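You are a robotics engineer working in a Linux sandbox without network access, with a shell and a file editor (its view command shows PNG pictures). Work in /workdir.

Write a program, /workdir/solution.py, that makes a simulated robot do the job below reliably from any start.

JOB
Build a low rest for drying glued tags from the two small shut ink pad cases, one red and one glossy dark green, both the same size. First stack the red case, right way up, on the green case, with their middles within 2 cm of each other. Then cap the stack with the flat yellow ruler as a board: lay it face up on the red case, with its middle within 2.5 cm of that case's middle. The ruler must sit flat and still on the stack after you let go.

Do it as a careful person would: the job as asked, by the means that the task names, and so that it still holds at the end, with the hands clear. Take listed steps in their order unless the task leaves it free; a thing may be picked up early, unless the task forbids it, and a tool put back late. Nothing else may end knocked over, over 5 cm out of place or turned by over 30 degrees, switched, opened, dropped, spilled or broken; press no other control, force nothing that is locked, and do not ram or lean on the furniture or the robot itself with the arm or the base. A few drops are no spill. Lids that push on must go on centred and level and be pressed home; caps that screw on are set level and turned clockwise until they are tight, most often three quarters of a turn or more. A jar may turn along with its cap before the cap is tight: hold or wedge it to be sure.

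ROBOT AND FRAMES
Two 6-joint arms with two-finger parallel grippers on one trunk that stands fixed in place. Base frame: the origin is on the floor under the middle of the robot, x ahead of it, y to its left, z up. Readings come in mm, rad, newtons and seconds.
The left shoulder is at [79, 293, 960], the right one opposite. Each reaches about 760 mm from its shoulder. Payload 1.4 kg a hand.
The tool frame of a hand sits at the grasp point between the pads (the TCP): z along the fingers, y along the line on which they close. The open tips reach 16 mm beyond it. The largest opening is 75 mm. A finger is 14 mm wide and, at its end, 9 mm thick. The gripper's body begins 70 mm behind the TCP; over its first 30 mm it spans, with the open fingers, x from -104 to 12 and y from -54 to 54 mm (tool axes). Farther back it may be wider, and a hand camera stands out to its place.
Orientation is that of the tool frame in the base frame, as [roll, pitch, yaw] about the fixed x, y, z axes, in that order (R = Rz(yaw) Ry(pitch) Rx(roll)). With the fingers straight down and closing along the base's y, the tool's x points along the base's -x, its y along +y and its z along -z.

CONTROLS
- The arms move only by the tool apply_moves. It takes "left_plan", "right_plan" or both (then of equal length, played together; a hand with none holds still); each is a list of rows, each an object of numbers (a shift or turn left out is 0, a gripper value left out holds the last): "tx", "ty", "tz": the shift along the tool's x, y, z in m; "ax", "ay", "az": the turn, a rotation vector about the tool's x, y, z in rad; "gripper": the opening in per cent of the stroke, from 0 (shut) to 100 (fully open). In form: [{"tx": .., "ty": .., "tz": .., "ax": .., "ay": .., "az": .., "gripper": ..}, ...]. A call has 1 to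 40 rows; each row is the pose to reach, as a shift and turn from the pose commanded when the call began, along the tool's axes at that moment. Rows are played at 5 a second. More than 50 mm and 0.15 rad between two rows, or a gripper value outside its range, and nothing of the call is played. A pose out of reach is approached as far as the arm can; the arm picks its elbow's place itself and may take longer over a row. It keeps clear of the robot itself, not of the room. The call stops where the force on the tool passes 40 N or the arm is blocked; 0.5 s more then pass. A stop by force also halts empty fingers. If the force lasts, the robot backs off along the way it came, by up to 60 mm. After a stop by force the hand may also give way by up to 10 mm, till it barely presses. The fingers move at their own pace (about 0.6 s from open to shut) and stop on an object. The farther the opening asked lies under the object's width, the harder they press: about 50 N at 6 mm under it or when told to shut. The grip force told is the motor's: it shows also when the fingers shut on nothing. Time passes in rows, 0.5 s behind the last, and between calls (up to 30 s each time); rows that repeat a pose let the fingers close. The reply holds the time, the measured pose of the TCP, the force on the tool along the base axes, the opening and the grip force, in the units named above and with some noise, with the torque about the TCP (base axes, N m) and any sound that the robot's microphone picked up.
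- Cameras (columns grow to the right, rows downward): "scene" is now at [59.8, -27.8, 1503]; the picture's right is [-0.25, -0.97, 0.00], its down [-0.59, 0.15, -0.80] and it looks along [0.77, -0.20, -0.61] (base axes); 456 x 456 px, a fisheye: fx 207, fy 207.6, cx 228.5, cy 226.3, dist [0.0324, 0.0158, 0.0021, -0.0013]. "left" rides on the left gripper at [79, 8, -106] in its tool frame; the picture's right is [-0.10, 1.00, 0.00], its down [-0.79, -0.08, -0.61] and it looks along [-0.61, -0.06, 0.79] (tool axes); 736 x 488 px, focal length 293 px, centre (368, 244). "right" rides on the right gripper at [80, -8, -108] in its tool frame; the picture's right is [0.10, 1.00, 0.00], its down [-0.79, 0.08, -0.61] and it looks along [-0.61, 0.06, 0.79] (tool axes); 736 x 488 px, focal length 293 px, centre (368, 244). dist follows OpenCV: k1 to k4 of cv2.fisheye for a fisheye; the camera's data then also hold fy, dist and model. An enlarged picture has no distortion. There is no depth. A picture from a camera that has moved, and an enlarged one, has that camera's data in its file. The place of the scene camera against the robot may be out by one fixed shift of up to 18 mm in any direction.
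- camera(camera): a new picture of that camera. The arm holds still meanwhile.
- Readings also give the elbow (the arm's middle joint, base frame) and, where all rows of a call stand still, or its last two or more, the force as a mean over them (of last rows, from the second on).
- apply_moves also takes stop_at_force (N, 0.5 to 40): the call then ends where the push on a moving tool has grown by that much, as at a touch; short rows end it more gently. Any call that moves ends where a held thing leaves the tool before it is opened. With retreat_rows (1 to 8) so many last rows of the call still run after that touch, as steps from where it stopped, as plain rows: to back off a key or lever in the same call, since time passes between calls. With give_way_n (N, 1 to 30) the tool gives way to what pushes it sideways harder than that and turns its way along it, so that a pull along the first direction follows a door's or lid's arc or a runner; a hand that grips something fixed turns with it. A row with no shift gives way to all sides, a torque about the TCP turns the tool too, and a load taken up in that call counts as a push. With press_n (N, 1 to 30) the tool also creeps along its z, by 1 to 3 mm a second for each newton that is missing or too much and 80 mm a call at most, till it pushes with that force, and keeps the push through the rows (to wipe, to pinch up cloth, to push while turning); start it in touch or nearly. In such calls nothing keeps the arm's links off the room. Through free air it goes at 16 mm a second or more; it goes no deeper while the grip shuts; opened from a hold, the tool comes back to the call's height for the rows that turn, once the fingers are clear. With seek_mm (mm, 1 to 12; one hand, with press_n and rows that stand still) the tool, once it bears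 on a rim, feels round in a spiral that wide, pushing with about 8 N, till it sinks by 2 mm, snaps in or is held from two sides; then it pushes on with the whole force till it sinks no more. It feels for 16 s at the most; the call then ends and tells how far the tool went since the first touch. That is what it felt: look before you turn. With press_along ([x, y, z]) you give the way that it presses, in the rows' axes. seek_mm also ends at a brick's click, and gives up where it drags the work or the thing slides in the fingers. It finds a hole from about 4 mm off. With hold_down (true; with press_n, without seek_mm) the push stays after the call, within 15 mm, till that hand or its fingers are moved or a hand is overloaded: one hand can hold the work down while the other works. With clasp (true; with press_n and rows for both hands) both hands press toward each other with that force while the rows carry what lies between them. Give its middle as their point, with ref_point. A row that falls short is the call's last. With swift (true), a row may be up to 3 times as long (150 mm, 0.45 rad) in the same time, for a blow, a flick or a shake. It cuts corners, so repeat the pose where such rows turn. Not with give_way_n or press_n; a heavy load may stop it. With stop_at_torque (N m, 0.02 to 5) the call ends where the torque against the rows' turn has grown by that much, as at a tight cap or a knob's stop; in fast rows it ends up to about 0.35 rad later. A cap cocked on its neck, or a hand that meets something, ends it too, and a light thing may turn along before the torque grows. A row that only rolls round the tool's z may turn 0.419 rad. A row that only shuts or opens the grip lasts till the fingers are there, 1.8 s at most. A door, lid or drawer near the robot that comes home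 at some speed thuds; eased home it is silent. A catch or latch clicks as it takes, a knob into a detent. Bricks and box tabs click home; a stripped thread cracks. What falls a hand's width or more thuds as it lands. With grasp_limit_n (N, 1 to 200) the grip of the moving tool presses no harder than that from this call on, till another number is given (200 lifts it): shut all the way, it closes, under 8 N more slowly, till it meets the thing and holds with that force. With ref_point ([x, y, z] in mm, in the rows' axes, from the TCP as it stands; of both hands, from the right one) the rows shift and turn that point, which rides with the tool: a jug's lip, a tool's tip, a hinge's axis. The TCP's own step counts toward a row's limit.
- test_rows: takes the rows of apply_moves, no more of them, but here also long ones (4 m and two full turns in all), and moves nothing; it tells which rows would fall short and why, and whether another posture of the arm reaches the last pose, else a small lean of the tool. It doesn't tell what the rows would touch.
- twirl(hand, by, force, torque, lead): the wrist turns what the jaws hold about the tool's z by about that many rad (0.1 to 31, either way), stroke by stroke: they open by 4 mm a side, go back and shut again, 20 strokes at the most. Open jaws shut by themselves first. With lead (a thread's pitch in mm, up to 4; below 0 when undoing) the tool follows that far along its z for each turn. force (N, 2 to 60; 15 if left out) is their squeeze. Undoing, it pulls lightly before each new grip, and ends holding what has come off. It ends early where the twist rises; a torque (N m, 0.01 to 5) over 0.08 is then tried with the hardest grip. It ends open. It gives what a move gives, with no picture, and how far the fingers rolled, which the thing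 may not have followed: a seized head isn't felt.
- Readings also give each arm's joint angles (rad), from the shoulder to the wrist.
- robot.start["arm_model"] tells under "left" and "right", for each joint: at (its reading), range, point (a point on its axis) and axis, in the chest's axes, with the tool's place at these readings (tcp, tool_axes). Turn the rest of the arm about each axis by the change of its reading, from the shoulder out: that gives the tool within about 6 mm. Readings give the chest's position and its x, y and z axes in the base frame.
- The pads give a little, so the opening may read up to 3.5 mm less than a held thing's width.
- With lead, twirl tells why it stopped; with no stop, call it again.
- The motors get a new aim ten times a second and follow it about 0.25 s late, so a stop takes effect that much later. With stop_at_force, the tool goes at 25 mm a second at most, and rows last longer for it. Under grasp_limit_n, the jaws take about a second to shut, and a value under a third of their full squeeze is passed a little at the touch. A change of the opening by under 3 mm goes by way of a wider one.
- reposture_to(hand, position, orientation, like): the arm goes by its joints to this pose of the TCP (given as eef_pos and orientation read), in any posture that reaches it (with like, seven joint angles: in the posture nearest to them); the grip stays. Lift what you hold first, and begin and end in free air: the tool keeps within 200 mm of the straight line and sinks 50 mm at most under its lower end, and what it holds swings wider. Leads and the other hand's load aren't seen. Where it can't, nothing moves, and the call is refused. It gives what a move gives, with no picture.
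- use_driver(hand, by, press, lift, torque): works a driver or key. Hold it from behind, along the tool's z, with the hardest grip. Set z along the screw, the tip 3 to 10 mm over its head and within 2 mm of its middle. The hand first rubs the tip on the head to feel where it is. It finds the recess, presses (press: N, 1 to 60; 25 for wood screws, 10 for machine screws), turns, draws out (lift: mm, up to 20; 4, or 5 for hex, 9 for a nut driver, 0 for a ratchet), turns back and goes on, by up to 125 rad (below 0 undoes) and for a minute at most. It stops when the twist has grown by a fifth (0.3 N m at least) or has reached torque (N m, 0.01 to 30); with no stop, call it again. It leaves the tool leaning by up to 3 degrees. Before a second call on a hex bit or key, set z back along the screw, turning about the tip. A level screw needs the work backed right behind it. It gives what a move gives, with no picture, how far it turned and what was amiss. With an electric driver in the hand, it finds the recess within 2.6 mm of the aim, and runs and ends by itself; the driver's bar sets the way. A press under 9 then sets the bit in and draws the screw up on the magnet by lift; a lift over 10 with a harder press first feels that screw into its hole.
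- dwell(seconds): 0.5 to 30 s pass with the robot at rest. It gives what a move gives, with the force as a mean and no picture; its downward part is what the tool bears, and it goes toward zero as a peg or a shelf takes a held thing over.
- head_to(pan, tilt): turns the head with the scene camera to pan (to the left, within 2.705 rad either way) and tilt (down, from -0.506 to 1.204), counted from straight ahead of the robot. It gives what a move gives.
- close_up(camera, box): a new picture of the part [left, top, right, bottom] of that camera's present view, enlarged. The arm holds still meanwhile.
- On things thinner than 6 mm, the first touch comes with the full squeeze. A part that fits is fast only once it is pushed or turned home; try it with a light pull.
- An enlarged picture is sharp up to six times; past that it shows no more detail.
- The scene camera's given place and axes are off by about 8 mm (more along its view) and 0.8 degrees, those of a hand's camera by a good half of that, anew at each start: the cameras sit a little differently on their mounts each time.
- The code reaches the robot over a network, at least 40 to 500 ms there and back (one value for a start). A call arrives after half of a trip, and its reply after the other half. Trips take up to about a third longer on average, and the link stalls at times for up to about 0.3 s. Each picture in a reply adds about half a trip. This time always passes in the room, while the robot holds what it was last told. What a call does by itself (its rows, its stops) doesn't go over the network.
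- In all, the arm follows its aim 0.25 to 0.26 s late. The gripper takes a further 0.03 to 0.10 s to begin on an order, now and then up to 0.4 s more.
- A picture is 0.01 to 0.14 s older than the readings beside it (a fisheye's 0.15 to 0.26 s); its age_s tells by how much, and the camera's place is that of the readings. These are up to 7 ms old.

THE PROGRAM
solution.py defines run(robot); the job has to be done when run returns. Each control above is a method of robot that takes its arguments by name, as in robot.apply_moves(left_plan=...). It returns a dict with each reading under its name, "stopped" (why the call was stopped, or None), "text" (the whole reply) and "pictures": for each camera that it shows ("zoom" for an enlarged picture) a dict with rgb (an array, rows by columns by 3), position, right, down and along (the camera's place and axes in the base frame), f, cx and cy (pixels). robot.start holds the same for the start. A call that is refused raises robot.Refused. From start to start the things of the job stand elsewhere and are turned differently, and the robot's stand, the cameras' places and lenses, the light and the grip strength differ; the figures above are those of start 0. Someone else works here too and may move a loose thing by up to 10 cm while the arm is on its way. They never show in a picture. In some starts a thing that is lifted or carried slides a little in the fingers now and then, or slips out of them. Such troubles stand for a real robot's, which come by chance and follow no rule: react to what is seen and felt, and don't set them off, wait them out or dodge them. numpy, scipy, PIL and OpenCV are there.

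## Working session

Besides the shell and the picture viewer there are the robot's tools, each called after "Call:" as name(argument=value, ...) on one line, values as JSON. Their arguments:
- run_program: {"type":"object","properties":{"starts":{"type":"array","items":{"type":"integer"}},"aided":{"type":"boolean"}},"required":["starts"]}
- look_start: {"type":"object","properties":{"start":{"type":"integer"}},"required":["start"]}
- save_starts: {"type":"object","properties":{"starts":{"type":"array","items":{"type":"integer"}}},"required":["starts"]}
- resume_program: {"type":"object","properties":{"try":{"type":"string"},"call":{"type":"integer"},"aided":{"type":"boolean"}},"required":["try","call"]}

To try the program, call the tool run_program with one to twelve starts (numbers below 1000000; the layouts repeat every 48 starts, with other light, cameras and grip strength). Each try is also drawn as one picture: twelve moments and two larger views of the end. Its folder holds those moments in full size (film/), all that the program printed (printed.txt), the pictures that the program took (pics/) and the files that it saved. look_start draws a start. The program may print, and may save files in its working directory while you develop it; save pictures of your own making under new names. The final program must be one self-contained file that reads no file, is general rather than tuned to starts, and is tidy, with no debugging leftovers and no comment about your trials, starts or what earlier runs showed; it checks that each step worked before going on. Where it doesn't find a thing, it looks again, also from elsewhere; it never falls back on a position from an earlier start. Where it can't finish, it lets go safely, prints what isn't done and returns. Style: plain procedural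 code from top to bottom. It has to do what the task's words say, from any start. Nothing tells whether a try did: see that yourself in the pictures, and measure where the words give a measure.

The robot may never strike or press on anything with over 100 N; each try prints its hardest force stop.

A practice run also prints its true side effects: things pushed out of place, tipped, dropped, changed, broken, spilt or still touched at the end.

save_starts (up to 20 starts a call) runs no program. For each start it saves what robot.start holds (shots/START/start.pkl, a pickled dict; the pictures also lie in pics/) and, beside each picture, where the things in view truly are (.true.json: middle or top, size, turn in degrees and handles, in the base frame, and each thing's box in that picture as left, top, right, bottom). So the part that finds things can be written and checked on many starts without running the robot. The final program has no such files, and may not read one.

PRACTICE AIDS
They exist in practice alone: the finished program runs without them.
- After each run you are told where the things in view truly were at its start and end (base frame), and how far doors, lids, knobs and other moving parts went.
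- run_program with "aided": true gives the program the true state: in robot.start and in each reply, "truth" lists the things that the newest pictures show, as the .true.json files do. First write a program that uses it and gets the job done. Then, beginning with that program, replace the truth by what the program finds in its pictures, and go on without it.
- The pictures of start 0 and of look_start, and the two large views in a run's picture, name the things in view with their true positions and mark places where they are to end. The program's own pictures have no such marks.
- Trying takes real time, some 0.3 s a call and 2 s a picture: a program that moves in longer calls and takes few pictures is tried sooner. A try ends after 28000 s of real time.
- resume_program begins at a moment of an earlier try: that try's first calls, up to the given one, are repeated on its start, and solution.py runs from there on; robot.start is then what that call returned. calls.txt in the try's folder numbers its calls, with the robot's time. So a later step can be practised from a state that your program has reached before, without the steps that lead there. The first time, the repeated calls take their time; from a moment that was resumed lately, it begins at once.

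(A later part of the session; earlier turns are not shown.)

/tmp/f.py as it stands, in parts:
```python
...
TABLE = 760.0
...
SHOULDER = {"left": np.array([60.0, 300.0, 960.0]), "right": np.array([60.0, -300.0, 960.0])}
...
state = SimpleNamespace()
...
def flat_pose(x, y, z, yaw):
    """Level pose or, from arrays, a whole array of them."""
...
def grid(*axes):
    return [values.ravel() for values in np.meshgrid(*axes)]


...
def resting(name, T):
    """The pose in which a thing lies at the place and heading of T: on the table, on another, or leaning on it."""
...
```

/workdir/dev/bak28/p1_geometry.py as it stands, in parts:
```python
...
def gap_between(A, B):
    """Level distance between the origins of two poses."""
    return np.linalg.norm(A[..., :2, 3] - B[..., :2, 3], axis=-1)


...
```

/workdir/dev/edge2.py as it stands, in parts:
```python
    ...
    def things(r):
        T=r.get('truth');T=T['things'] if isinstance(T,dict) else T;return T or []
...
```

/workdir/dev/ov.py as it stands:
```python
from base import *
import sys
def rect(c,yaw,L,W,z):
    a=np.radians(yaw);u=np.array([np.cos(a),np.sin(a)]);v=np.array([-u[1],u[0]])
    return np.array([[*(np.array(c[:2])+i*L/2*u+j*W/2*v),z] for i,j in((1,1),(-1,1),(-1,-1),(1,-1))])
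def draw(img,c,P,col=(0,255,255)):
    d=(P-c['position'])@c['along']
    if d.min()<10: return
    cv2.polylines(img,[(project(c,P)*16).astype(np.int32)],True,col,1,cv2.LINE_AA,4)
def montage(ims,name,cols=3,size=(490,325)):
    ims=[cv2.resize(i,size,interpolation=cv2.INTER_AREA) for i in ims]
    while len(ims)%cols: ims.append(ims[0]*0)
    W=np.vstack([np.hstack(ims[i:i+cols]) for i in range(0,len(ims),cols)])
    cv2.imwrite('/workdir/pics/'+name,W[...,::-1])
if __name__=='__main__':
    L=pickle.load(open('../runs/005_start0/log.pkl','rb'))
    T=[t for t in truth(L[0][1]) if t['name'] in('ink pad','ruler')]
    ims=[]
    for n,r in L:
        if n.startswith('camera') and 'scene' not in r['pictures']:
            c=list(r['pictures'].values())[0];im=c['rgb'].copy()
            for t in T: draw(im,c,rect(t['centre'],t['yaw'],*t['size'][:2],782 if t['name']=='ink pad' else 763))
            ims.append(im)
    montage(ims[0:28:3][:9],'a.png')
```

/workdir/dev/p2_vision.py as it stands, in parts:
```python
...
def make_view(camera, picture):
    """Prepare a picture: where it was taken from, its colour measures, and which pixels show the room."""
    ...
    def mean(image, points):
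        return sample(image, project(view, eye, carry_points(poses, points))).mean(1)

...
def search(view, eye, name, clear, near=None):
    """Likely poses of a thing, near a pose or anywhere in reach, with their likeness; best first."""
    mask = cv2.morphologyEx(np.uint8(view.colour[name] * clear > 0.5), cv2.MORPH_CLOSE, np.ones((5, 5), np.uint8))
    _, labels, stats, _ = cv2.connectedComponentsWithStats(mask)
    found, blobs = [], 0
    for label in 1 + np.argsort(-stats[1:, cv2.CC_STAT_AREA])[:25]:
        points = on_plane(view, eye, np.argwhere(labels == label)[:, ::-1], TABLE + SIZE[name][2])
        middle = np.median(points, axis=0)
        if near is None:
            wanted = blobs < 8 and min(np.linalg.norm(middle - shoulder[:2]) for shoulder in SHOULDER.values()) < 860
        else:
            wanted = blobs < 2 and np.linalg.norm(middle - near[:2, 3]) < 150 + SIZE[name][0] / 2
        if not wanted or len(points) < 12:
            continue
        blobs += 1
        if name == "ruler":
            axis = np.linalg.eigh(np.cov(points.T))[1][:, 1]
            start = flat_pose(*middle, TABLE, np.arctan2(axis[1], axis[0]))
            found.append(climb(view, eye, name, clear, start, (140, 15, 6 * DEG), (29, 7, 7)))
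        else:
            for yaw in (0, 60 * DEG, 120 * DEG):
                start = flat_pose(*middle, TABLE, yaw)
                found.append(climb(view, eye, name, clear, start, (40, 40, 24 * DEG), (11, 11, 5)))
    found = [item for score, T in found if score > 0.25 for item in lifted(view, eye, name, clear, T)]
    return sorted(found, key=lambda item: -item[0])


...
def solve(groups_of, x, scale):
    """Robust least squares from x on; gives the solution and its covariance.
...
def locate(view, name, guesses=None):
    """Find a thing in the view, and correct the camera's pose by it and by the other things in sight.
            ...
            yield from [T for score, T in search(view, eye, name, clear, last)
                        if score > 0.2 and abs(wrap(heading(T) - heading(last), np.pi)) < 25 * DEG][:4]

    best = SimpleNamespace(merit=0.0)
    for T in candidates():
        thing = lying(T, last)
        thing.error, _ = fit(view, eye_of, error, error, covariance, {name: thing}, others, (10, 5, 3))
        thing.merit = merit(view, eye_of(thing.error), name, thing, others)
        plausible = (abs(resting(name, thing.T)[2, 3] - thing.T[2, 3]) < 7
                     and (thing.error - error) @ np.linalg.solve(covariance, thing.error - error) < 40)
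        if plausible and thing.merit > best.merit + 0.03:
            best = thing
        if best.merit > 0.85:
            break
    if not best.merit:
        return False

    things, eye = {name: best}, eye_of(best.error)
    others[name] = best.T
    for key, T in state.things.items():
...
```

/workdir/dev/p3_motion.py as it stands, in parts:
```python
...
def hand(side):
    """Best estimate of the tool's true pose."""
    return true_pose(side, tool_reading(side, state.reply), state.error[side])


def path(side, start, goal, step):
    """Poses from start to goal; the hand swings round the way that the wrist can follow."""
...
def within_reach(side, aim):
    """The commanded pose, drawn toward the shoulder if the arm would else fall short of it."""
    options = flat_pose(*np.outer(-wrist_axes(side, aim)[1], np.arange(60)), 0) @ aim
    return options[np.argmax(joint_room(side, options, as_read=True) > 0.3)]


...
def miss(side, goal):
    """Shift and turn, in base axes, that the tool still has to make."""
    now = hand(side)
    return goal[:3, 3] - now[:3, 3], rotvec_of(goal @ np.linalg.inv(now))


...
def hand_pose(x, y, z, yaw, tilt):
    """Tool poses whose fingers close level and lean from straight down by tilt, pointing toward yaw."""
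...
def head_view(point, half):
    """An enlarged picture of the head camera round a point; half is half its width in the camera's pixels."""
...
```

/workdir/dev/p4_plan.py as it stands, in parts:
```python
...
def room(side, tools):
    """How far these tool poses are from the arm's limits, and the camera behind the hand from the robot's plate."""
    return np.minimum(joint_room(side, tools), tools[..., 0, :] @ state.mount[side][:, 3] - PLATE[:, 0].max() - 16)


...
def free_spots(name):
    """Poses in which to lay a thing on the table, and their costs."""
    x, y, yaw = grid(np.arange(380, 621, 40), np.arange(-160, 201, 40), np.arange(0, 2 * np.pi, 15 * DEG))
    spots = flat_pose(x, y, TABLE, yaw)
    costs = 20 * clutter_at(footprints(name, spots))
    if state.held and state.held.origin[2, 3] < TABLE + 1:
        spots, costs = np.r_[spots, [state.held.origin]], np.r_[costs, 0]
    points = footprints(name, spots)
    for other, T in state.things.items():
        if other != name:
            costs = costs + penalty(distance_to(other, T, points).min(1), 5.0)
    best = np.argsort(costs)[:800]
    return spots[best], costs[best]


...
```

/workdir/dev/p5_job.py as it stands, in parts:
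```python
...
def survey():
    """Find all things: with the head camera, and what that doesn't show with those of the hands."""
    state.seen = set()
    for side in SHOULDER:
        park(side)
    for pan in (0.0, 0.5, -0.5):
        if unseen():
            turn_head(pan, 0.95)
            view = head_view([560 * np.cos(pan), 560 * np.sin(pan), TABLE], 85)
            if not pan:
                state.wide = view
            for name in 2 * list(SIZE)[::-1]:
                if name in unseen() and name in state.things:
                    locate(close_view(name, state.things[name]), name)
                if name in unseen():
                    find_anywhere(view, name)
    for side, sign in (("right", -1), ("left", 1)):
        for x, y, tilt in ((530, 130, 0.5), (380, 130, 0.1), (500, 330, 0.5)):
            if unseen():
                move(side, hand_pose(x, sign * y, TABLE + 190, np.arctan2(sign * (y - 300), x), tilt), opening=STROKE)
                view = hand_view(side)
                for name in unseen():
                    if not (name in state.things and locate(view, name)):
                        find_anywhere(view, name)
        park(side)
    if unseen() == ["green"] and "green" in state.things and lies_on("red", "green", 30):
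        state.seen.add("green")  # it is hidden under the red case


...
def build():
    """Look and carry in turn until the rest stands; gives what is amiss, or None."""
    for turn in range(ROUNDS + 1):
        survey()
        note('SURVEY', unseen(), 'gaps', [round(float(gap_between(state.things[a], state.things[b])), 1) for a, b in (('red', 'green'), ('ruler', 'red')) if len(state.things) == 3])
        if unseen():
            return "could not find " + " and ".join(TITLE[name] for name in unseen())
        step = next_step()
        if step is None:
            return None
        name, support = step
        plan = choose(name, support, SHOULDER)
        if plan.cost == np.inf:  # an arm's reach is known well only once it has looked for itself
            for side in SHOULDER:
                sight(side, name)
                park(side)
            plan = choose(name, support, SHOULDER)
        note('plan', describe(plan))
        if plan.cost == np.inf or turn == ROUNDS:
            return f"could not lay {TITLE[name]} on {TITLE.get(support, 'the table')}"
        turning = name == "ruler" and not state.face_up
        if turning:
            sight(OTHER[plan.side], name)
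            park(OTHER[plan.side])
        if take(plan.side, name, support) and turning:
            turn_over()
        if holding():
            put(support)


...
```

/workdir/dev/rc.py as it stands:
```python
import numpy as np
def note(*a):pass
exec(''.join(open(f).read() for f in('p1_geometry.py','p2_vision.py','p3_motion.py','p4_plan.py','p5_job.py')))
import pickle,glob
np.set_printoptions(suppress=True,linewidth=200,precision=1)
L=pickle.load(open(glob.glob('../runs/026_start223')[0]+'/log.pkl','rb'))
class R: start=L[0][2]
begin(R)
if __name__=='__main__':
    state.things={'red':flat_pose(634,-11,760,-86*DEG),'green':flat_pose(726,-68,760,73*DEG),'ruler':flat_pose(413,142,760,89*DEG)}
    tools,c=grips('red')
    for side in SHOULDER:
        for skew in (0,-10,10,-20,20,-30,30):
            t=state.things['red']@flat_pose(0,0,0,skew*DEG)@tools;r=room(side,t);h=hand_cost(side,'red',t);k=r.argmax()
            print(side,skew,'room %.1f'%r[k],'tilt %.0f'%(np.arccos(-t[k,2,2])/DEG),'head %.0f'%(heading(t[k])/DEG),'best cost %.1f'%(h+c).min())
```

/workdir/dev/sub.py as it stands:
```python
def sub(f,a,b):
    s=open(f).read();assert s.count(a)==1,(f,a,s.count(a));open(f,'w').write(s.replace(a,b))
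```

Call:
run_program(starts=[46], aided=true)

```text
start 46: the program ran to its end; ended at 50 s after 37 calls; force stops 0; side effects: none; picture: runs/031_start46/film.png
truly, at the start (base frame, mm): ink pad middle [350.0, -408.0, 768.0], turned 28.0 degrees; ink pad middle [496.0, -586.0, 768.0], turned -83.0 degrees; ruler middle [462.0, -98.0, 761.0], turned -68.0 degrees; red ink pad lid middle [351.0, -410.0, 778.0], turned to -0.0 degrees (shut 0.0, open 150.0); green ink pad lid middle [494.0, -586.0, 778.0], turned to -0.0 degrees (shut 0.0, open 150.0); card scrap middle [595.0, 15.0, 760.0], turned -76.0 degrees; black card strip middle [623.0, -125.0, 760.0]; gift tag middle [595.0, 170.0, 760.0], turned 8.0 degrees
truly, at the end (base frame, mm): ink pad middle [350.0, -408.0, 768.0], turned 28.0 degrees; ink pad middle [496.0, -586.0, 768.0], turned -83.0 degrees; ruler middle [462.0, -98.0, 761.0], turned -68.0 degrees; red ink pad lid middle [351.0, -410.0, 778.0], turned to -0.0 degrees (shut 0.0, open 150.0); green ink pad lid middle [494.0, -586.0, 778.0], turned to -0.0 degrees (shut 0.0, open 150.0); gift tag middle [600.0, 330.0, 760.0], turned 12.0 degrees; gift tag middle [590.0, 250.0, 760.0], turned -5.0 degrees
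truly, parts that move: red ink pad lid turns from 0 (shut) to 150 (open) degrees: -0 at the start, -0 to -0 on the way, -0 at the end; green ink pad lid turns from 0 (shut) to 150 (open) degrees: -0 at the start, -0 to -0 on the way, -0 at the end; finished flipbook cover turns from 0 (shut) to 160 (open) degrees: -0 at the start, -0 to -0 on the way, -0 at the end; finished flipbook flap turns from -8 (shut) to 150 (open) degrees: -0 at the start, -0 to -0 on the way, -0 at the end; corner rounder lever turns from 0 (shut) to 16 (open) degrees: -0 at the start, -0 to -0 on the way, -0 at the end; punch pliers handle turns from 0 (shut) to 19 (open) degrees: -0 at the start, -0 to -0 on the way, -0 at the end; closure flap turns from 0 (shut) to 178 (open) degrees: 163 at the start, 163 to 163 on the way, 163 at the end; corner rounder punch slides from 0 (shut) to 7 (open) mm: -0 at the start, -0 to -0 on the way, -0 at the end
The cases are not stacked and the ruler is not in place: could not lay the red case on the green case.
```

```bash
cd /workdir; cut -c1-200 runs/031_start46/notes.txt; python -c "
import pickle,glob
L=pickle.load(open('runs/031_start46/log.pkl','rb'));print(L[0][2]['text'][-700:])"; cat dev/look.py
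```

```text
[5] face scene 0.18340605 1.00
[5] look scene ruler True [470.4 -98.3 760. ] 112   err [-0.3  0.  -0. ] [ 0.2  3.  10.8] 0.2s
[6] look scene red False    err [-0.3  0.  -0. ] [ 0.2  3.  10.8] 0.4s
[7] look scene red False    err [-0.3  0.  -0. ] [ 0.2  3.  10.8] 0.4s
[8] look scene green False    err [-0.3  0.  -0. ] [ 0.2  3.  10.8] 0.2s
[9] look scene red False    err [-0.3  0.  -0. ] [ 0.2  3.  10.8] 0.4s
[10] look scene red False    err [-0.3  0.  -0. ] [ 0.2  3.  10.8] 0.4s
[11] look scene green False    err [-0.3  0.  -0. ] [ 0.2  3.  10.8] 0.2s
[15] look scene red False    err [-0.3  0.  -0. ] [ 0.2  3.  10.8] 0.4s
[16] look scene red False    err [-0.3  0.  -0. ] [ 0.2  3.  10.8] 0.3s
[17] look scene green False    err [-0.3  0.  -0. ] [ 0.2  3.  10.8] 0.3s
[18] look scene red False    err [-0.3  0.  -0. ] [ 0.2  3.  10.8] 0.3s
[19] look scene red False    err [-0.3  0.  -0. ] [ 0.2  3.  10.8] 0.3s
[20] look scene green False    err [-0.3  0.  -0. ] [ 0.2  3.  10.8] 0.3s
[24] look scene red True [ 360.7 -408.9  760. ] 28   err [-0.3  0.1 -0. ] [0.2 1.2 5.8] 0.4s
[26]    truth ink p [350.0, -408.0, 768.0] 28.0 0 | ink p [496.0, -586.0, 768.0] -83.0 0 | ruler [462.0, -98.0, 761.0] -68.0 0
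[26] look right green False    err [0. 0. 0. 0.] [0. 0. 0.] 0.7s
[26] look right green False    err [0. 0. 0. 0.] [0. 0. 0.] 0.2s
[28]    truth ink p [350.0, -408.0, 768.0] 28.0 0 | ink p [496.0, -586.0, 768.0] -83.0 0 | ruler [462.0, -98.0, 761.0] -68.0 0
[30]    truth ink p [350.0, -408.0, 768.0] 28.0 0 | ink p [496.0, -586.0, 768.0] -83.0 0 | ruler [462.0, -98.0, 761.0] -68.0 0
[30] look right green False    err [0. 0. 0. 0.] [0. 0. 0.] 0.9s
[33]    truth ink p [350.0, -408.0, 768.0] 28.0 0 | ink p [496.0, -586.0, 768.0] -83.0 0 | ruler [462.0, -98.0, 761.0] -68.0 0
[33] look left green False    err [0. 0. 0. 0.] [0. 0. 0.] 0.4s
[33] look left green False    err [0. 0. 0. 0.] [0. 0. 0.] 0.3s
[33] look left green True [905.1  62.5 760. ] 5   err [-0.  -0.2  2.1 -2.3] [-3.8  1.6 11.8] 0.4s
[34] SURVEY [] gaps [720.1, 329.4]
[36]    truth ink p [350.0, -408.0, 768.0] 28.0 0 | ink p [496.0, -586.0, 768.0] -83.0 0 | ruler [462.0, -98.0, 761.0] -68.0 0
[36] look right red True [ 360.  -408.7  760. ] 28 moved [-0.6  0.5] -0.1  err [ 0.1  1.1  0.  -1.1] [15.  -0.1 -4.3] 0.4s
[37] plan left cost inf tilt -20 back -13 skew 0 final True goal [905.1  62.5 780. ] 5
orientation: [3.133, -0.003, 3.138]
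left_contact_force: [0.5, 0.5, 0.2]
left_torque: [0.01, -0.04, -0.04]
left_gripper_width: 75.2
left_gripper_force: 0.0
left_joint angles: [0.881, 0.515, 0.0, 1.281, 1.354, 1.574, 0.878]
left_elbow: [154.3, 183.5, 1190.9]
right_eef_pos: [299.3, -430.9, 1001.1]
right_orientation: [-3.133, 0.002, 3.134]
right_contact_force: [-0.2, 0.2, 0.6]
right_torque: [0.0, 0.03, 0.0]
right_gripper_width: 75.1
right_gripper_force: 0.2
right_joint angles: [-0.429, 0.15, 0.0, 1.58, 1.407, 1.578, -0.424]
right_elbow: [113.6, -322.2, 1221.2]
chest position: [0.1, -0.0, 960.1]
chest axes: [[1.0, -0.0002, 0.0], [0.0002, 1.0, 0.0], [0.0, 0.0, 1.0]]
head pan, tilt: [-0.532, 0.674]
# re-run one look from its snapshot: python look.py RUN CALL [name] [zoom box l t r b]
import pickle,sys,glob
exec(open('p1_geometry.py').read()+open('p2_vision.py').read())
from ov import montage
def note(*a): pass
np.set_printoptions(suppress=True,linewidth=200,precision=1)
def restore(L,s):
    import copy
    vars(state).update(copy.deepcopy(s[5]));pic=list(L[s[0]][2]['pictures'].values())[0]
    return pic,make_view(s[6],pic)
if __name__=='__main__':
    d=glob.glob(f'../runs/{sys.argv[1]}*')[0];L=pickle.load(open(d+'/log.pkl','rb'));S=pickle.load(open(d+'/snap.pkl','rb'))
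    s=[s for s in S if s[0]==int(sys.argv[2]) and (len(sys.argv)<4 or s[1]==sys.argv[3])][0]
    pic,v=restore(L,s);ims=[];_fit=fit;_merit=merit
    def fit(view,eye_of,start,error,cov,things,others,radii):
        T0={n:t.T for n,t in things.items()}
        r=_fit(view,eye_of,start,error,cov,things,others,radii);eye=eye_of(r[0]);z=2
        im=pic['rgb'].copy();im[view.clear==0]//=2;im=cv2.resize(im,None,fx=z,fy=z,interpolation=cv2.INTER_CUBIC)
        print('fit',r[0][:-3]/DEG,r[0][-3:]);box=[]
        for n,t in things.items():
            cl=hidden_by(view,eye,n,t.T,{**others,**{k:q.T for k,q in things.items()}});txt=[]
            for e in outline(n,(np.linalg.inv(t.T)@eye)[:3,3]):
                rec=find_edge(view,eye,n,e,t.T,cl,3)
                m=None if rec is None or rec.pixels is None else misfit(view,eye,t.T,rec)
                col=(90,90,255) if rec is None else (255,0,255) if m is None else (0,255,255) if abs(m).max()<2.2 else (255,128,0)
                txt.append(e[2][:3]+(':-' if rec is None else ':no' if m is None else str(m)))
                P=carry_points(t.T,e[0][0]+np.linspace(0,1,20)[:,None]*(e[0][1]-e[0][0]));P=P[(P-eye[:3,3])@eye[:3,2]>10]
                px=project(view,eye,P)*z+(z-1)/2;box.append(px)
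                cv2.polylines(im,[(px*16).astype(np.int32)],False,col,1,cv2.LINE_AA,4)
            print('  ',n,t.T[:3,3],'%.1f'%(heading(t.T)/DEG),t.matched,t.in_sight,'like %.2f merit %.2f'%(likeness(view,eye,n,t.T[None],cl)[0],_merit(view,eye,n,t,others)),np.round(getattr(t,'dbg',0),2).tolist(),' '.join(txt))
        B=np.clip(np.vstack(box),0,np.array(im.shape[1::-1]));lo,hi=B.min(0)-40,B.max(0)+40;c=(lo+hi)/2;h=max((hi-lo)[1],(hi-lo)[0]/1.5)/2
        ims.append(cv2.warpAffine(im,np.array([[1,0,1.5*h-c[0]],[0,1,h-c[1]]]),(int(3*h),int(2*h))))
        return r
    print('held' if s[1]=='held' else 'locate',(check_hold(v) if s[1]=='held' else locate(v,s[1],s[7])))
    import os
    if os.environ.get("LAST"): ims=ims[-1:]
    n=len(ims)
    if n: montage(ims[:6],'a.png',*((1,(1050,700)) if n==1 else (2,(750,500)) if n<=4 else (3,(525,350))))
```

```bash
cd /workdir/dev; cat > /tmp/m.py <<'E'
import pickle,sys
sys.path.insert(0,'/workdir/dev')
from ov import montage
L=pickle.load(open('/workdir/runs/031_start46/log.pkl','rb'))
ims=[list(L[k][2]['pictures'].values())[0]['rgb'] for k in (4,23,26,28,30,33)]
montage(ims,'b.png',3,(560,400))
import numpy as np
for s in('left','right'):print([j['range'] for j in L[0][2]['arm_model'][s]['joints']] if 'joints' in L[0][2]['arm_model'][s] else L[0][2]['arm_model'][s])
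E
python /tmp/m.py; cat > /tmp/l.py <<'E'
import re
s=open('look.py').read().replace("s[1]==sys.argv[3])][0]","s[1]==sys.argv[3])][int(sys.argv[4]) if len(sys.argv)>4 else 0]");open('look.py','w').write(s)
E
python /tmp/l.py; python look.py 031_start46 33 green 2 | cut -c1-220
```

```text
{'at': [0.88174, 0.51557, 0.0, 1.28107, 1.35438, 1.57394, 0.87842], 'range': [[-2.58309, 3.01942], [-1.53589, 2.05949], [0.0, 0.0], [0.03491, 3.05433], [-1.53589, 1.53589], [0.03491, 3.10669], [-2.05949, 2.05949]], 'point': [[60.0, 300.0, -40.9], [72.7, 284.5, 0.0], [72.7, 284.5, 0.0], [155.5, 184.1, 229.7], [315.8, -10.6, 233.3], [340.5, -40.5, 158.9], [315.3, -9.7, 124.0]], 'axis': [[0.0, 0.0, -1.0], [0.7719, 0.6358, 0.0], [0.0, 0.0, 0.0], [0.7719, 0.6358, 0.0], [0.7719, 0.6358, 0.0], [0.6357, -0.7719, -0.0094], [0.0035, -0.0093, 1.0]], 'slides': [False, False, False, False, False, False, False], 'tcp': [270.8, -8.4, -6.8], 'tool_axes': [[-1.0, 0.0034, 0.0036], [0.0034, 1.0, 0.0092], [-0.0035, 0.0093, -1.0]]}
{'at': [-0.4297, 0.15097, 0.0, 1.57882, 1.40674, 1.5776, -0.42377], 'range': [[-2.58309, 3.01942], [-1.53589, 2.05949], [0.0, 0.0], [0.03491, 3.05433], [-1.53589, 1.53589], [0.03491, 3.10669], [-2.05949, 2.05949]], 'point': [[60.0, -300.0, -40.9], [78.2, -308.3, 0.0], [78.2, -308.3, 0.0], [114.3, -324.8, 261.0], [342.8, -429.6, 281.5], [379.1, -446.2, 207.7], [343.2, -430.0, 172.2]], 'axis': [[0.0, 0.0, 1.0], [0.4166, 0.9091, 0.0], [0.0, 0.0, 0.0], [0.4166, 0.9091, 0.0], [0.4166, 0.9091, 0.0], [-0.9091, 0.4166, -0.0051], [0.0018, -0.0083, -1.0]], 'slides': [False, False, False, False, False, False, False], 'tcp': [299.5, -430.9, 41.1], 'tool_axes': [[-1.0, 0.006, -0.0018], [0.006, 0.9999, -0.0083], [0.0018, -0.0083, -1.0]]}
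fit [ 0.  -0.7  2.4 -2.9] [-5.6  2.5 10.1]
   green [910.   60.3 760. ] 4.7 4 6 like 0.11 merit 0.60 [0.12999999523162842, 0.5299999713897705] top[-0.4 -0.8] col[0.4 0.6] dar[6.6 8.2] col[-10.5 -11.7] dar[ 0.9 -1. ] top[0.4 0.6] dar:- dar:-
fit [-0.  -0.2  2.1 -2.3] [-3.8  1.6 11.8]
   green [905.1  62.5 760. ] 4.6 4 6 like 0.10 merit 0.59 [0.12999999523162842, 0.5199999809265137] top[1.7 0.3] col[0.8 0.9] dar[7.3 8.9] col[-10.9 -11.6] dar[ 0.6 -0.8] top[0.4 0.7] dar:- dar:-
   ruler [470.4 -98.3 760. ] 112.3 0 3 like -0.11 merit 0.00 0 rim:- rim:no rim:no rim:no
   red [ 360.7 -408.9  760. ] 28.5 0 0 like 0.00 merit 0.00 0 col:- dar:- dar:- top:- top:- dar:- dar:-
fit [-0.  -0.2  2.1 -2.3] [-3.8  1.6 11.8]
   green [905.1  62.5 760. ] 4.6 4 6 like 0.10 merit 0.59 [0.12999999523162842, 0.5199999809265137] top[1.7 0.3] col[0.8 0.9] dar[7.3 8.9] col[-10.9 -11.6] dar[ 0.6 -0.8] top[0.4 0.7] dar:- dar:-
locate True
```

View /workdir/pics/b.png

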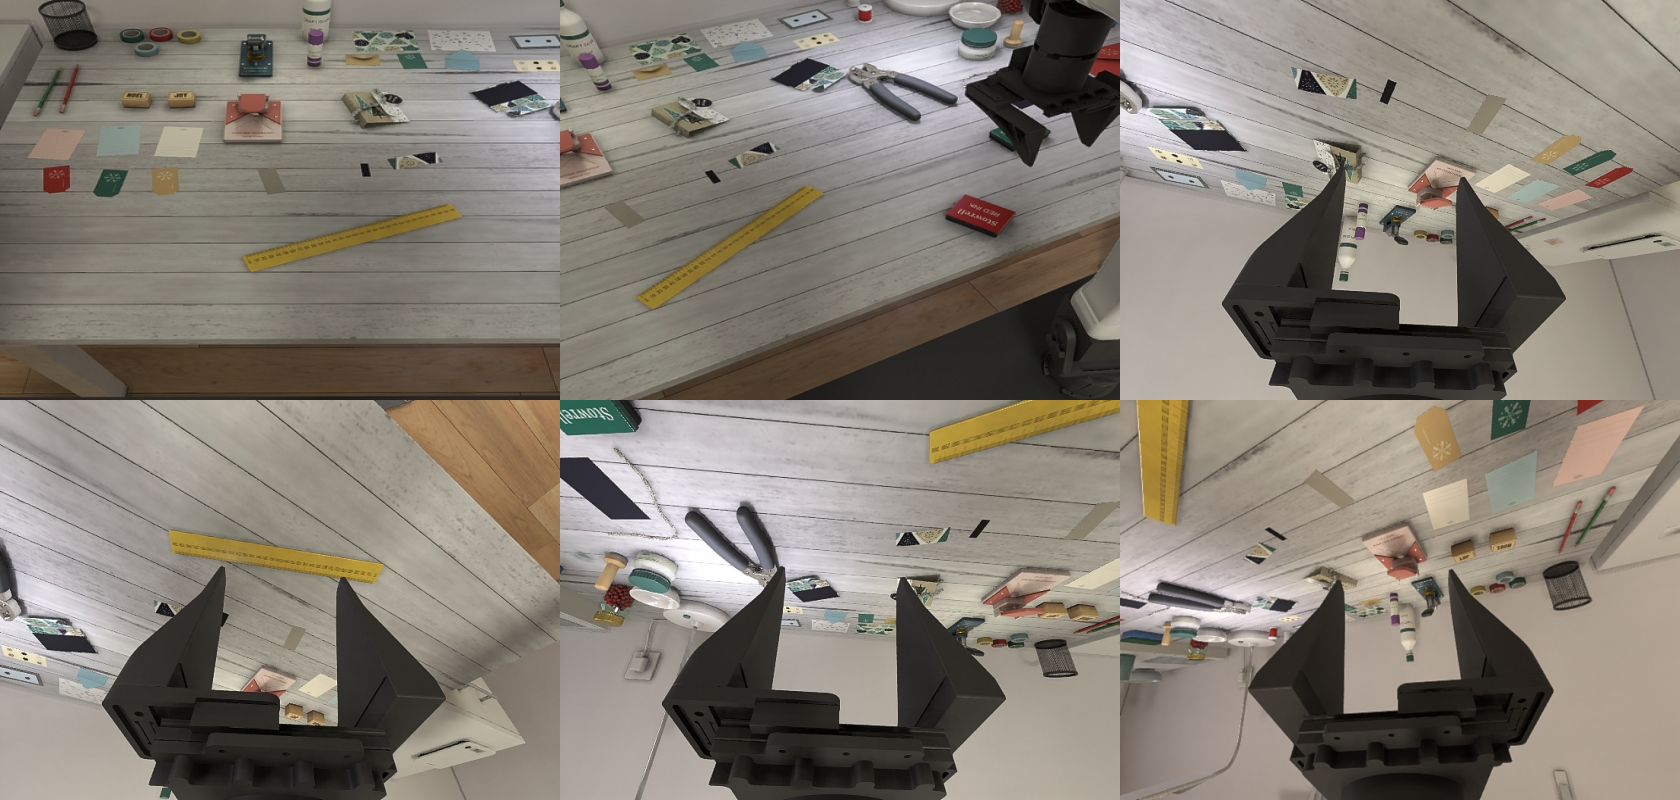

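View /workdir/pics/a.png

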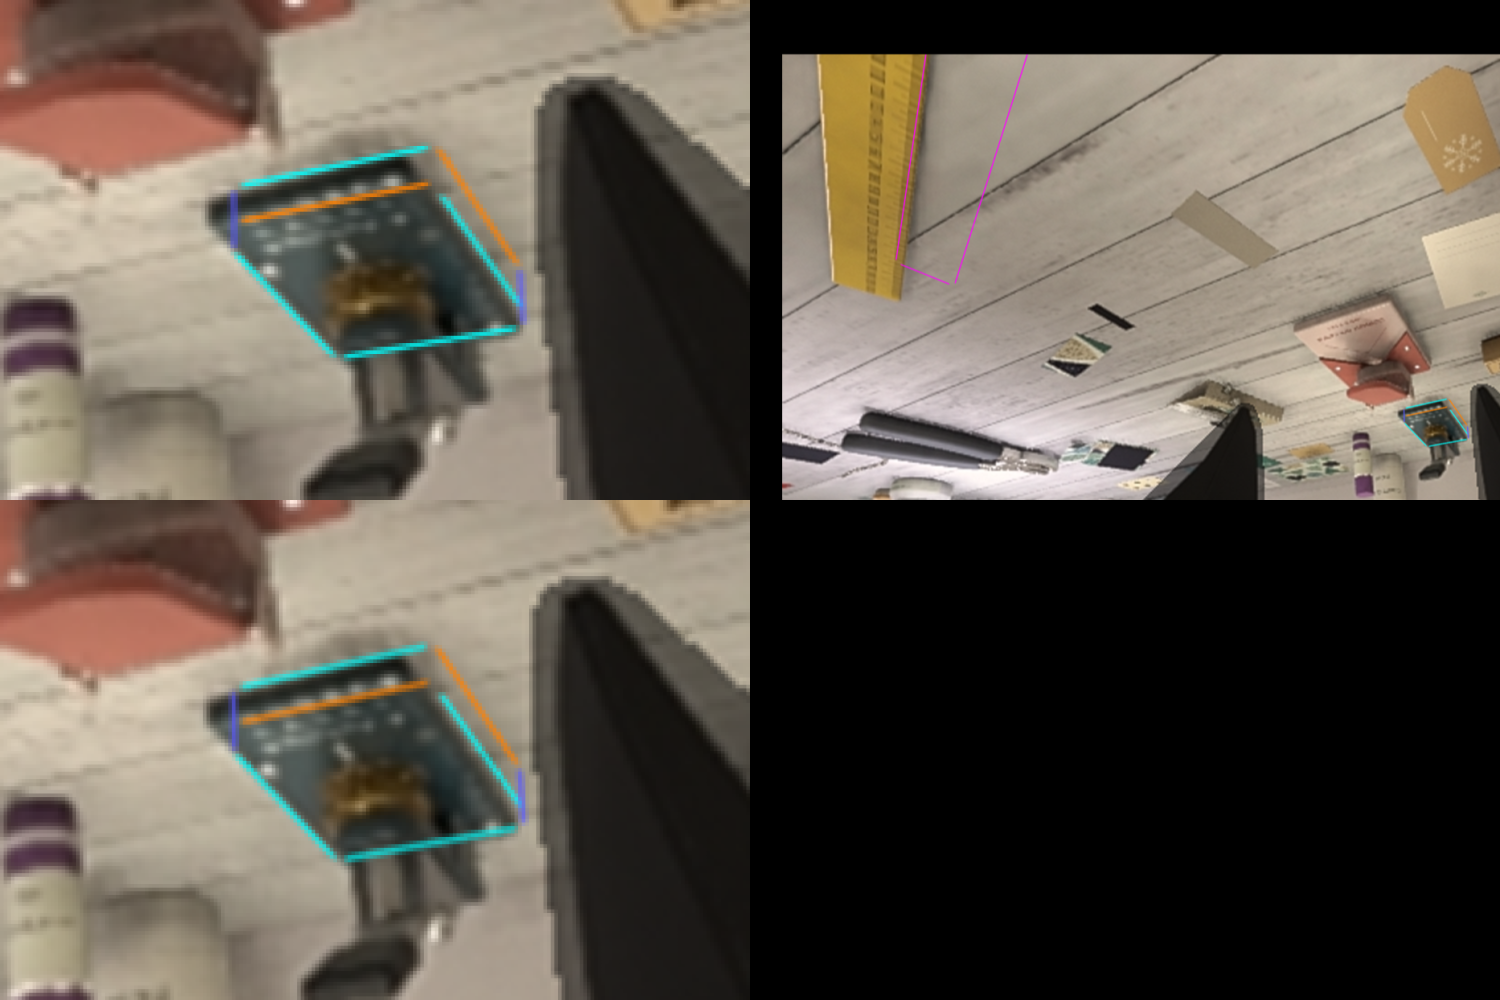

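```bash
cd /workdir/dev; cat reg.py; cat > mer.py <<'E'
import pickle,sys,glob,copy
from multiprocessing import Pool
exec(open('p1_geometry.py').read()+open('p2_vision.py').read())
def note(*a): pass
def one(d):
    global merit
    try: L=pickle.load(open(d+'/log.pkl','rb'));S=pickle.load(open(d+'/snap.pkl','rb'))
    except Exception: return []
    out=[]
    for s in S:
        if s[1]=='held' or not s[2] or len(s)<8: continue
        last=s[5]['things'].get(s[1])
        if last is not None and gap_between(last,s[4][s[1]])<12: continue
        vars(state).update(copy.deepcopy(s[5]));pic=list(L[s[0]][2]['pictures'].values())[0]
        v=make_view(s[6],pic);rec=[]
        def m(view,eye,name,thing,others):
            r=_m(view,eye,name,thing,others)
            if name==s[1] and r: rec.append((r,thing.matched,thing.in_sight,*thing.dbg))
            return r
        merit=m
        if locate(v,s[1],s[7]): out.append((d[8:],s[0],s[1],s[6],last is None,s[7] is not None)+rec[-1])
    return out
_m=merit
if __name__=='__main__':
    ds=sorted(glob.glob('../runs/02[2-69]_*')+glob.glob('../runs/031_*'))
    R=sum(Pool(8).map(one,ds),[]);pickle.dump(R,open('mer.pkl','wb'))
    for first in (True,False):
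        r=sorted([x for x in R if x[4]==first],key=lambda x:x[6]);print('first' if first else 'moved',len(r))
        for x in r[:12]: print(' ',*x[:4],x[5],*['%.2f'%y for y in x[6:]])
E
nproc; OMP_NUM_THREADS=1 timeout 570 python mer.py
```

```text
# regression over snapshots: python reg.py [-a] [-n name] RUN...
import pickle,sys,glob,copy,time
from multiprocessing import Pool
exec(open('p1_geometry.py').read()+open('p2_vision.py').read())
def note(*a): pass
np.set_printoptions(suppress=True,linewidth=200,precision=1)
A=sys.argv[1:];ALL='-a' in A;A=[a for a in A if a!='-a'];NAME=None
if '-n' in A: i=A.index('-n');NAME=A[i+1];del A[i:i+2]
def one(d):
    cv2.setNumThreads(1)
    L=pickle.load(open(d+'/log.pkl','rb'));S=pickle.load(open(d+'/snap.pkl','rb'));out=[];n=f=0
    for s in S:
        vars(state).update(copy.deepcopy(s[5]));pic=list(L[s[0]][2]['pictures'].values())[0]
        if state.held and not hasattr(state.held,'taken'): state.held.taken=state.held.T
        name=state.held.name if s[1]=='held' else s[1]
        if NAME and NAME not in (name,s[1]): continue
        v=make_view(s[6],pic);n+=1
        if s[1]=='held':
            ok=check_hold(v);T=state.held.T;new=all_poses(v)[name]
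            txt=f'inhand {np.linalg.inv(T)[:3,3]} pitch {np.arctan2(T[2,0],T[0,0])/DEG:.1f} yaw {np.arcsin(T[1,0])/DEG:.1f} roll {np.arcsin(T[1,2])/DEG:.1f}'
        else:
            ok=locate(v,s[1],s[7]);new=state.things.get(name);txt=''
        dd=0
        if ok and s[2]:
            e=camera_pose(v,state.error[v.camera]);dT=np.linalg.inv(np.linalg.inv(s[3])@s[4][name])@np.linalg.inv(e)@new
            dd=max(np.linalg.norm(dT[:3,3])/3,np.linalg.norm(rotvec_of(dT))/DEG/2);txt+=f' diff {dT[:3,3]} {rotvec_of(dT)/DEG}'
        f+=not ok
        if ALL or ok!=s[2] or not ok or dd>1: out.append(f'  {s[0]} {s[6]} {s[1]} was {s[2]} now {ok} {txt}')
    return f'{d[8:]}: {n} looks, {f} failed\n'+'\n'.join(out)
if __name__=='__main__':
    D=[d for a in A for d in sorted(glob.glob(f'../runs/{a}*')) if glob.glob(d+'/snap.pkl')]
    with Pool(2) as p:
        for r in p.imap(one,D): print(r.strip())
2
first 158
  031_start46 33 green left True 0.59 4.00 6.00 0.13 0.52
  026_start207 8 green scene True 0.72 6.00 7.00 0.22 0.57
  026_start216 8 green scene True 0.74 7.00 8.00 0.23 0.61
  023_start101 7 red scene True 0.81 6.00 7.00 0.28 0.76
  026_start213 7 red scene True 0.82 6.00 7.00 0.24 0.78
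  025_start148 8 green scene True 0.82 8.00 8.00 0.29 0.64
  022_start69 7 red scene True 0.82 6.00 7.00 0.30 0.79
  024_start147 248 ruler scene True 0.83 4.00 4.00 0.58 0.65
  024_start147 281 ruler scene True 0.83 4.00 4.00 0.57 0.66
  025_start163 8 green scene True 0.83 8.00 8.00 0.52 0.67
  024_start113 8 green scene True 0.87 6.00 7.00 0.70 0.87
  025_start157 6 ruler scene True 0.87 4.00 4.00 0.49 0.73
moved 29
  023_start114 44 green right False 0.68 3.00 5.00 0.51 0.76
  024_start147 215 ruler scene False 0.83 4.00 4.00 0.37 0.66
  023_start114 34 green right False 0.84 5.00 6.00 0.74 0.85
  023_start114 36 green right False 0.85 6.00 7.00 0.63 0.84
  023_start97 87 red left False 0.86 4.00 5.00 0.69 0.91
  024_start114 32 green right False 0.88 5.00 6.00 0.80 0.92
  026_start213 20 red left False 0.88 7.00 8.00 0.62 0.88
  023_start113 64 ruler left True 0.88 3.00 3.00 0.51 0.76
  024_start114 206 green right False 0.89 6.00 7.00 0.74 0.92
  024_start97 90 ruler scene False 0.90 4.00 4.00 0.80 0.80
  026_start216 68 ruler left False 0.92 3.00 3.00 0.84 0.84
  025_start163 73 ruler left False 0.93 4.00 4.00 0.80 0.85
```

```bash
cd /workdir/dev; cat > /tmp/ed.py <<'E'
from sub import sub
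sub('p3_motion.py','''    now = hand(side)
    rest = hand_pose(290, np.sign(SHOULDER[side][1]) * 450, TABLE + 250, np.sign(SHOULDER[side][1]) * 0.3, 0.1)
''','''    now, sign = hand(side), np.sign(SHOULDER[side][1])
    rest = hand_pose(215, sign * 545, TABLE + 250, sign * 0.8, 0.1)
''')
sub('p2_vision.py','''        plausible = (abs(resting(name, thing.T)[2, 3] - thing.T[2, 3]) < 7
                     and (thing.error - error) @ np.linalg.solve(covariance, thing.error - error) < 40)
''','''        plausible = (abs(resting(name, thing.T)[2, 3] - thing.T[2, 3]) < 7
                     and (thing.error - error) @ np.linalg.solve(covariance, thing.error - error) < 40
                     and (thing.merit > 0.67 or last is not None and gap_between(thing.T, last) < 150))
''')
sub('p2_vision.py','''for shoulder in SHOULDER.values()) < 860''','''for shoulder in SHOULDER.values()) < 820''')
sub('p4_plan.py','''    spots = flat_pose(x, y, TABLE, yaw)
''','''    spots = flat_pose(x, y + state.middle, TABLE, yaw)
''')
sub('p5_job.py','''    for pan in (0.0, 0.5, -0.5):''','''    for pan in (0.0, -0.5, 0.5):''')
sub('p5_job.py','''            if not pan:
                state.wide = view
''','')
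sub('p5_job.py','''((530, 130, 0.5), (380, 130, 0.1), (500, 330, 0.5))''','''((480, 130, 0.2), (340, 130, 0.0), (400, 480, 0.1))''')
sub('p5_job.py','''        name, support = step
''','''        name, support = step
        state.middle = np.mean([T[1, 3] for T in state.things.values()]) / 2  # between the things and straight ahead
        state.wide = head_view([560, state.middle, TABLE], 85)
''')
E
PYTHONPATH=. python /tmp/ed.py; ./mk.sh p4_plan.py p5_job.py dbg.py
cat > rc2.py <<'E'
from rc import *
for side,sg in(('left',1),('right',-1)):
    rest=hand_pose(215,sg*545,TABLE+250,sg*.8,.1);w=[]
    for x,y,z,yaw,t in zip(*grid([250,330,450,600],[-100,0,150,300,500],[830,900,980],[-1,0,1],[0,.4,.85])):
        g=hand_pose(x,sg*y,z,np.arctan2(sg*(y-300),x-60)+yaw,t)
        if room(side,g)>5: w.append((min(room(side,np.array([within_reach(side,p) for p in path(side,rest,g,35.)]))),x,y,z,yaw,t))
    w.sort();print(side,room(side,rest),len(w),[np.round(a,1).tolist() for a in w[:6]])
    for x,y,t in ((480, 130, 0.2), (340, 130, 0.0), (400, 480, 0.1)): print(room(side,hand_pose(x,sg*y,950,np.arctan2(sg*(y-300),x),t)))
E
python rc2.py
```

```text
left -42.80076927576846 308 [[-76.0, 250.0, -100.0, 830.0, 0.0, 0.8], [-76.0, 250.0, -100.0, 900.0, 0.0, 0.8], [-76.0, 250.0, -100.0, 980.0, 0.0, 0.8], [-74.4, 250.0, 150.0, 830.0, -1.0, 0.8], [-74.4, 250.0, 150.0, 900.0, -1.0, 0.8], [-74.4, 250.0, 150.0, 980.0, -1.0, 0.8]]
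20.89404643175622
22.473682523690993
24.51097614909289
right -41.55049925119965 308 [[-75.1, 250.0, -100.0, 830.0, 0.0, 0.8], [-75.1, 250.0, -100.0, 900.0, 0.0, 0.8], [-75.1, 250.0, -100.0, 980.0, 0.0, 0.8], [-73.6, 250.0, 150.0, 830.0, 1.0, 0.8], [-73.6, 250.0, 150.0, 900.0, 1.0, 0.8], [-73.6, 250.0, 150.0, 980.0, 1.0, 0.8]]
20.89404643175622
22.473682523690993
24.51097614909289
```

Call:
run_program(starts=[46,94,142], aided=true)

```text
start 46: the program ran to its end; ended at 146 s after 129 calls; force stops 0; side effects: none; picture: runs/032_start46/film.png
truly, at the start (base frame, mm): ink pad middle [350.0, -408.0, 768.0], turned 28.0 degrees; ink pad middle [496.0, -586.0, 768.0], turned -83.0 degrees; ruler middle [462.0, -98.0, 761.0], turned -68.0 degrees; red ink pad lid middle [351.0, -410.0, 778.0], turned to -0.0 degrees (shut 0.0, open 150.0); green ink pad lid middle [494.0, -586.0, 778.0], turned to -0.0 degrees (shut 0.0, open 150.0); card scrap middle [595.0, 15.0, 760.0], turned -76.0 degrees; black card strip middle [623.0, -125.0, 760.0]; gift tag middle [595.0, 170.0, 760.0], turned 8.0 degrees
truly, at the end (base frame, mm): ink pad middle [491.0, -591.0, 788.0], turned 13.0 degrees; ink pad middle [496.0, -585.0, 768.0], turned -83.0 degrees; ruler middle [497.0, -592.0, 801.0], turned -68.0 degrees; red ink pad lid middle [492.0, -593.0, 798.0], turned to -0.0 degrees (shut 0.0, open 150.0); green ink pad lid middle [494.0, -585.0, 778.0], turned to -0.0 degrees (shut 0.0, open 150.0)
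truly, parts that move: red ink pad lid turns from 0 (shut) to 150 (open) degrees: -0 at the start, -0 to -0 on the way, -0 at the end; green ink pad lid turns from 0 (shut) to 150 (open) degrees: -0 at the start, -0 to -0 on the way, -0 at the end; punch pliers handle turns from 0 (shut) to 19 (open) degrees: -0 at the start, -0 to -0 on the way, -0 at the end; closure flap turns from 0 (shut) to 178 (open) degrees: 163 at the start, 163 to 163 on the way, 163 at the end; black flipbook cover turns from 0 (shut) to 178 (open) degrees: -0 at the start, -0 to -0 on the way, -0 at the end; finished flipbook flap turns from -8 (shut) to 150 (open) degrees: -0 at the start, -0 to -0 on the way, -0 at the end; red envelope flap turns from 0 (shut) to 175 (open) degrees: 7 at the start, 7 to 7 on the way, 7 at the end; corner rounder lever turns from 0 (shut) to 16 (open) degrees: -0 at the start, -0 to -0 on the way, -0 at the end
The red case lies on the green one, and the ruler on top.

start 94: the program ran to its end; ended at 216 s after 193 calls; force stops 0; side effects: none; picture: runs/032_start94/film.png
truly, at the start (base frame, mm): ink pad middle [350.0, -408.0, 768.0], turned 28.0 degrees; ink pad middle [496.0, -586.0, 768.0], turned -83.0 degrees; ruler middle [462.0, -98.0, 761.0], turned -68.0 degrees; red ink pad lid middle [351.0, -410.0, 778.0], turned to -0.0 degrees (shut 0.0, open 150.0); green ink pad lid middle [494.0, -586.0, 778.0], turned to -0.0 degrees (shut 0.0, open 150.0); card scrap middle [595.0, 15.0, 760.0], turned -76.0 degrees; patterned paper strip middle [649.0, -202.0, 761.0]; black card strip middle [623.0, -125.0, 760.0]; punch pliers handle middle [702.0, -470.0, 771.0], turned to -0.0 degrees (shut 0.0, open 19.0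); gift tag middle [595.0, 170.0, 760.0], turned 8.0 degrees
truly, at the end (base frame, mm): ink pad middle [493.0, -589.0, 788.0], turned 18.0 degrees; ink pad middle [496.0, -586.0, 768.0], turned -83.0 degrees; ruler middle [495.0, -589.0, 801.0], turned -68.0 degrees; red ink pad lid middle [494.0, -591.0, 798.0], turned to -0.0 degrees (shut 0.0, open 150.0); green ink pad lid middle [494.0, -587.0, 778.0], turned to -0.0 degrees (shut 0.0, open 150.0)
truly, parts that move: red ink pad lid turns from 0 (shut) to 150 (open) degrees: -0 at the start, -0 to -0 on the way, -0 at the end; green ink pad lid turns from 0 (shut) to 150 (open) degrees: -0 at the start, -0 to -0 on the way, -0 at the end; punch pliers handle turns from 0 (shut) to 19 (open) degrees: -0 at the start, -0 to -0 on the way, -0 at the end; closure flap turns from 0 (shut) to 178 (open) degrees: 163 at the start, 163 to 163 on the way, 163 at the end; black flipbook cover turns from 0 (shut) to 178 (open) degrees: -0 at the start, -0 to -0 on the way, -0 at the end; red envelope flap turns from 0 (shut) to 175 (open) degrees: 7 at the start, 7 to 7 on the way, 7 at the end; corner rounder lever turns from 0 (shut) to 16 (open) degrees: -0 at the start, -0 to -0 on the way, -0 at the end; corner rounder punch slides from 0 (shut) to 7 (open) mm: -0 at the start, -0 to -0 on the way, -0 at the end
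The red case lies on the green one, and the ruler on top.

start 142: the program ran to its end; ended at 176 s after 126 calls; force stops 0; side effects: none; picture: runs/032_start142/film.png
truly, at the start (base frame, mm): ink pad middle [350.0, -408.0, 768.0], turned 28.0 degrees; ink pad middle [496.0, -586.0, 768.0], turned -83.0 degrees; ruler middle [462.0, -98.0, 761.0], turned -68.0 degrees; red ink pad lid middle [351.0, -410.0, 778.0], turned to -0.0 degrees (shut 0.0, open 150.0); green ink pad lid middle [494.0, -586.0, 778.0], turned to -0.0 degrees (shut 0.0, open 150.0); card scrap middle [595.0, 15.0, 760.0], turned -76.0 degrees; black card strip middle [623.0, -125.0, 760.0]; gift tag middle [595.0, 170.0, 760.0], turned 8.0 degrees
truly, at the end (base frame, mm): ink pad middle [493.0, -590.0, 788.0], turned 18.0 degrees; ink pad middle [496.0, -586.0, 768.0], turned -83.0 degrees; ruler middle [497.0, -590.0, 801.0], turned -67.0 degrees; red ink pad lid middle [494.0, -592.0, 798.0], turned to -0.0 degrees (shut 0.0, open 150.0); green ink pad lid middle [494.0, -587.0, 778.0], turned to -0.0 degrees (shut 0.0, open 150.0)
truly, parts that move: red ink pad lid turns from 0 (shut) to 150 (open) degrees: -0 at the start, -0 to -0 on the way, -0 at the end; green ink pad lid turns from 0 (shut) to 150 (open) degrees: -0 at the start, -0 to -0 on the way, -0 at the end; punch pliers handle turns from 0 (shut) to 19 (open) degrees: -0 at the start, -0 to -0 on the way, -0 at the end; closure flap turns from 0 (shut) to 178 (open) degrees: 163 at the start, 163 to 163 on the way, 163 at the end; black flipbook cover turns from 0 (shut) to 178 (open) degrees: -0 at the start, -0 to -0 on the way, -0 at the end; red envelope flap turns from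 0 (shut) to 175 (open) degrees: 7 at the start, 7 to 7 on the way, 7 at the end; corner rounder lever turns from 0 (shut) to 16 (open) degrees: -0 at the start, -0 to -0 on the way, -0 at the end; corner rounder punch slides from 0 (shut) to 7 (open) mm: -0 at the start, -0 to -0 on the way, -0 at the end
The red case lies on the green one, and the ruler on top.
```

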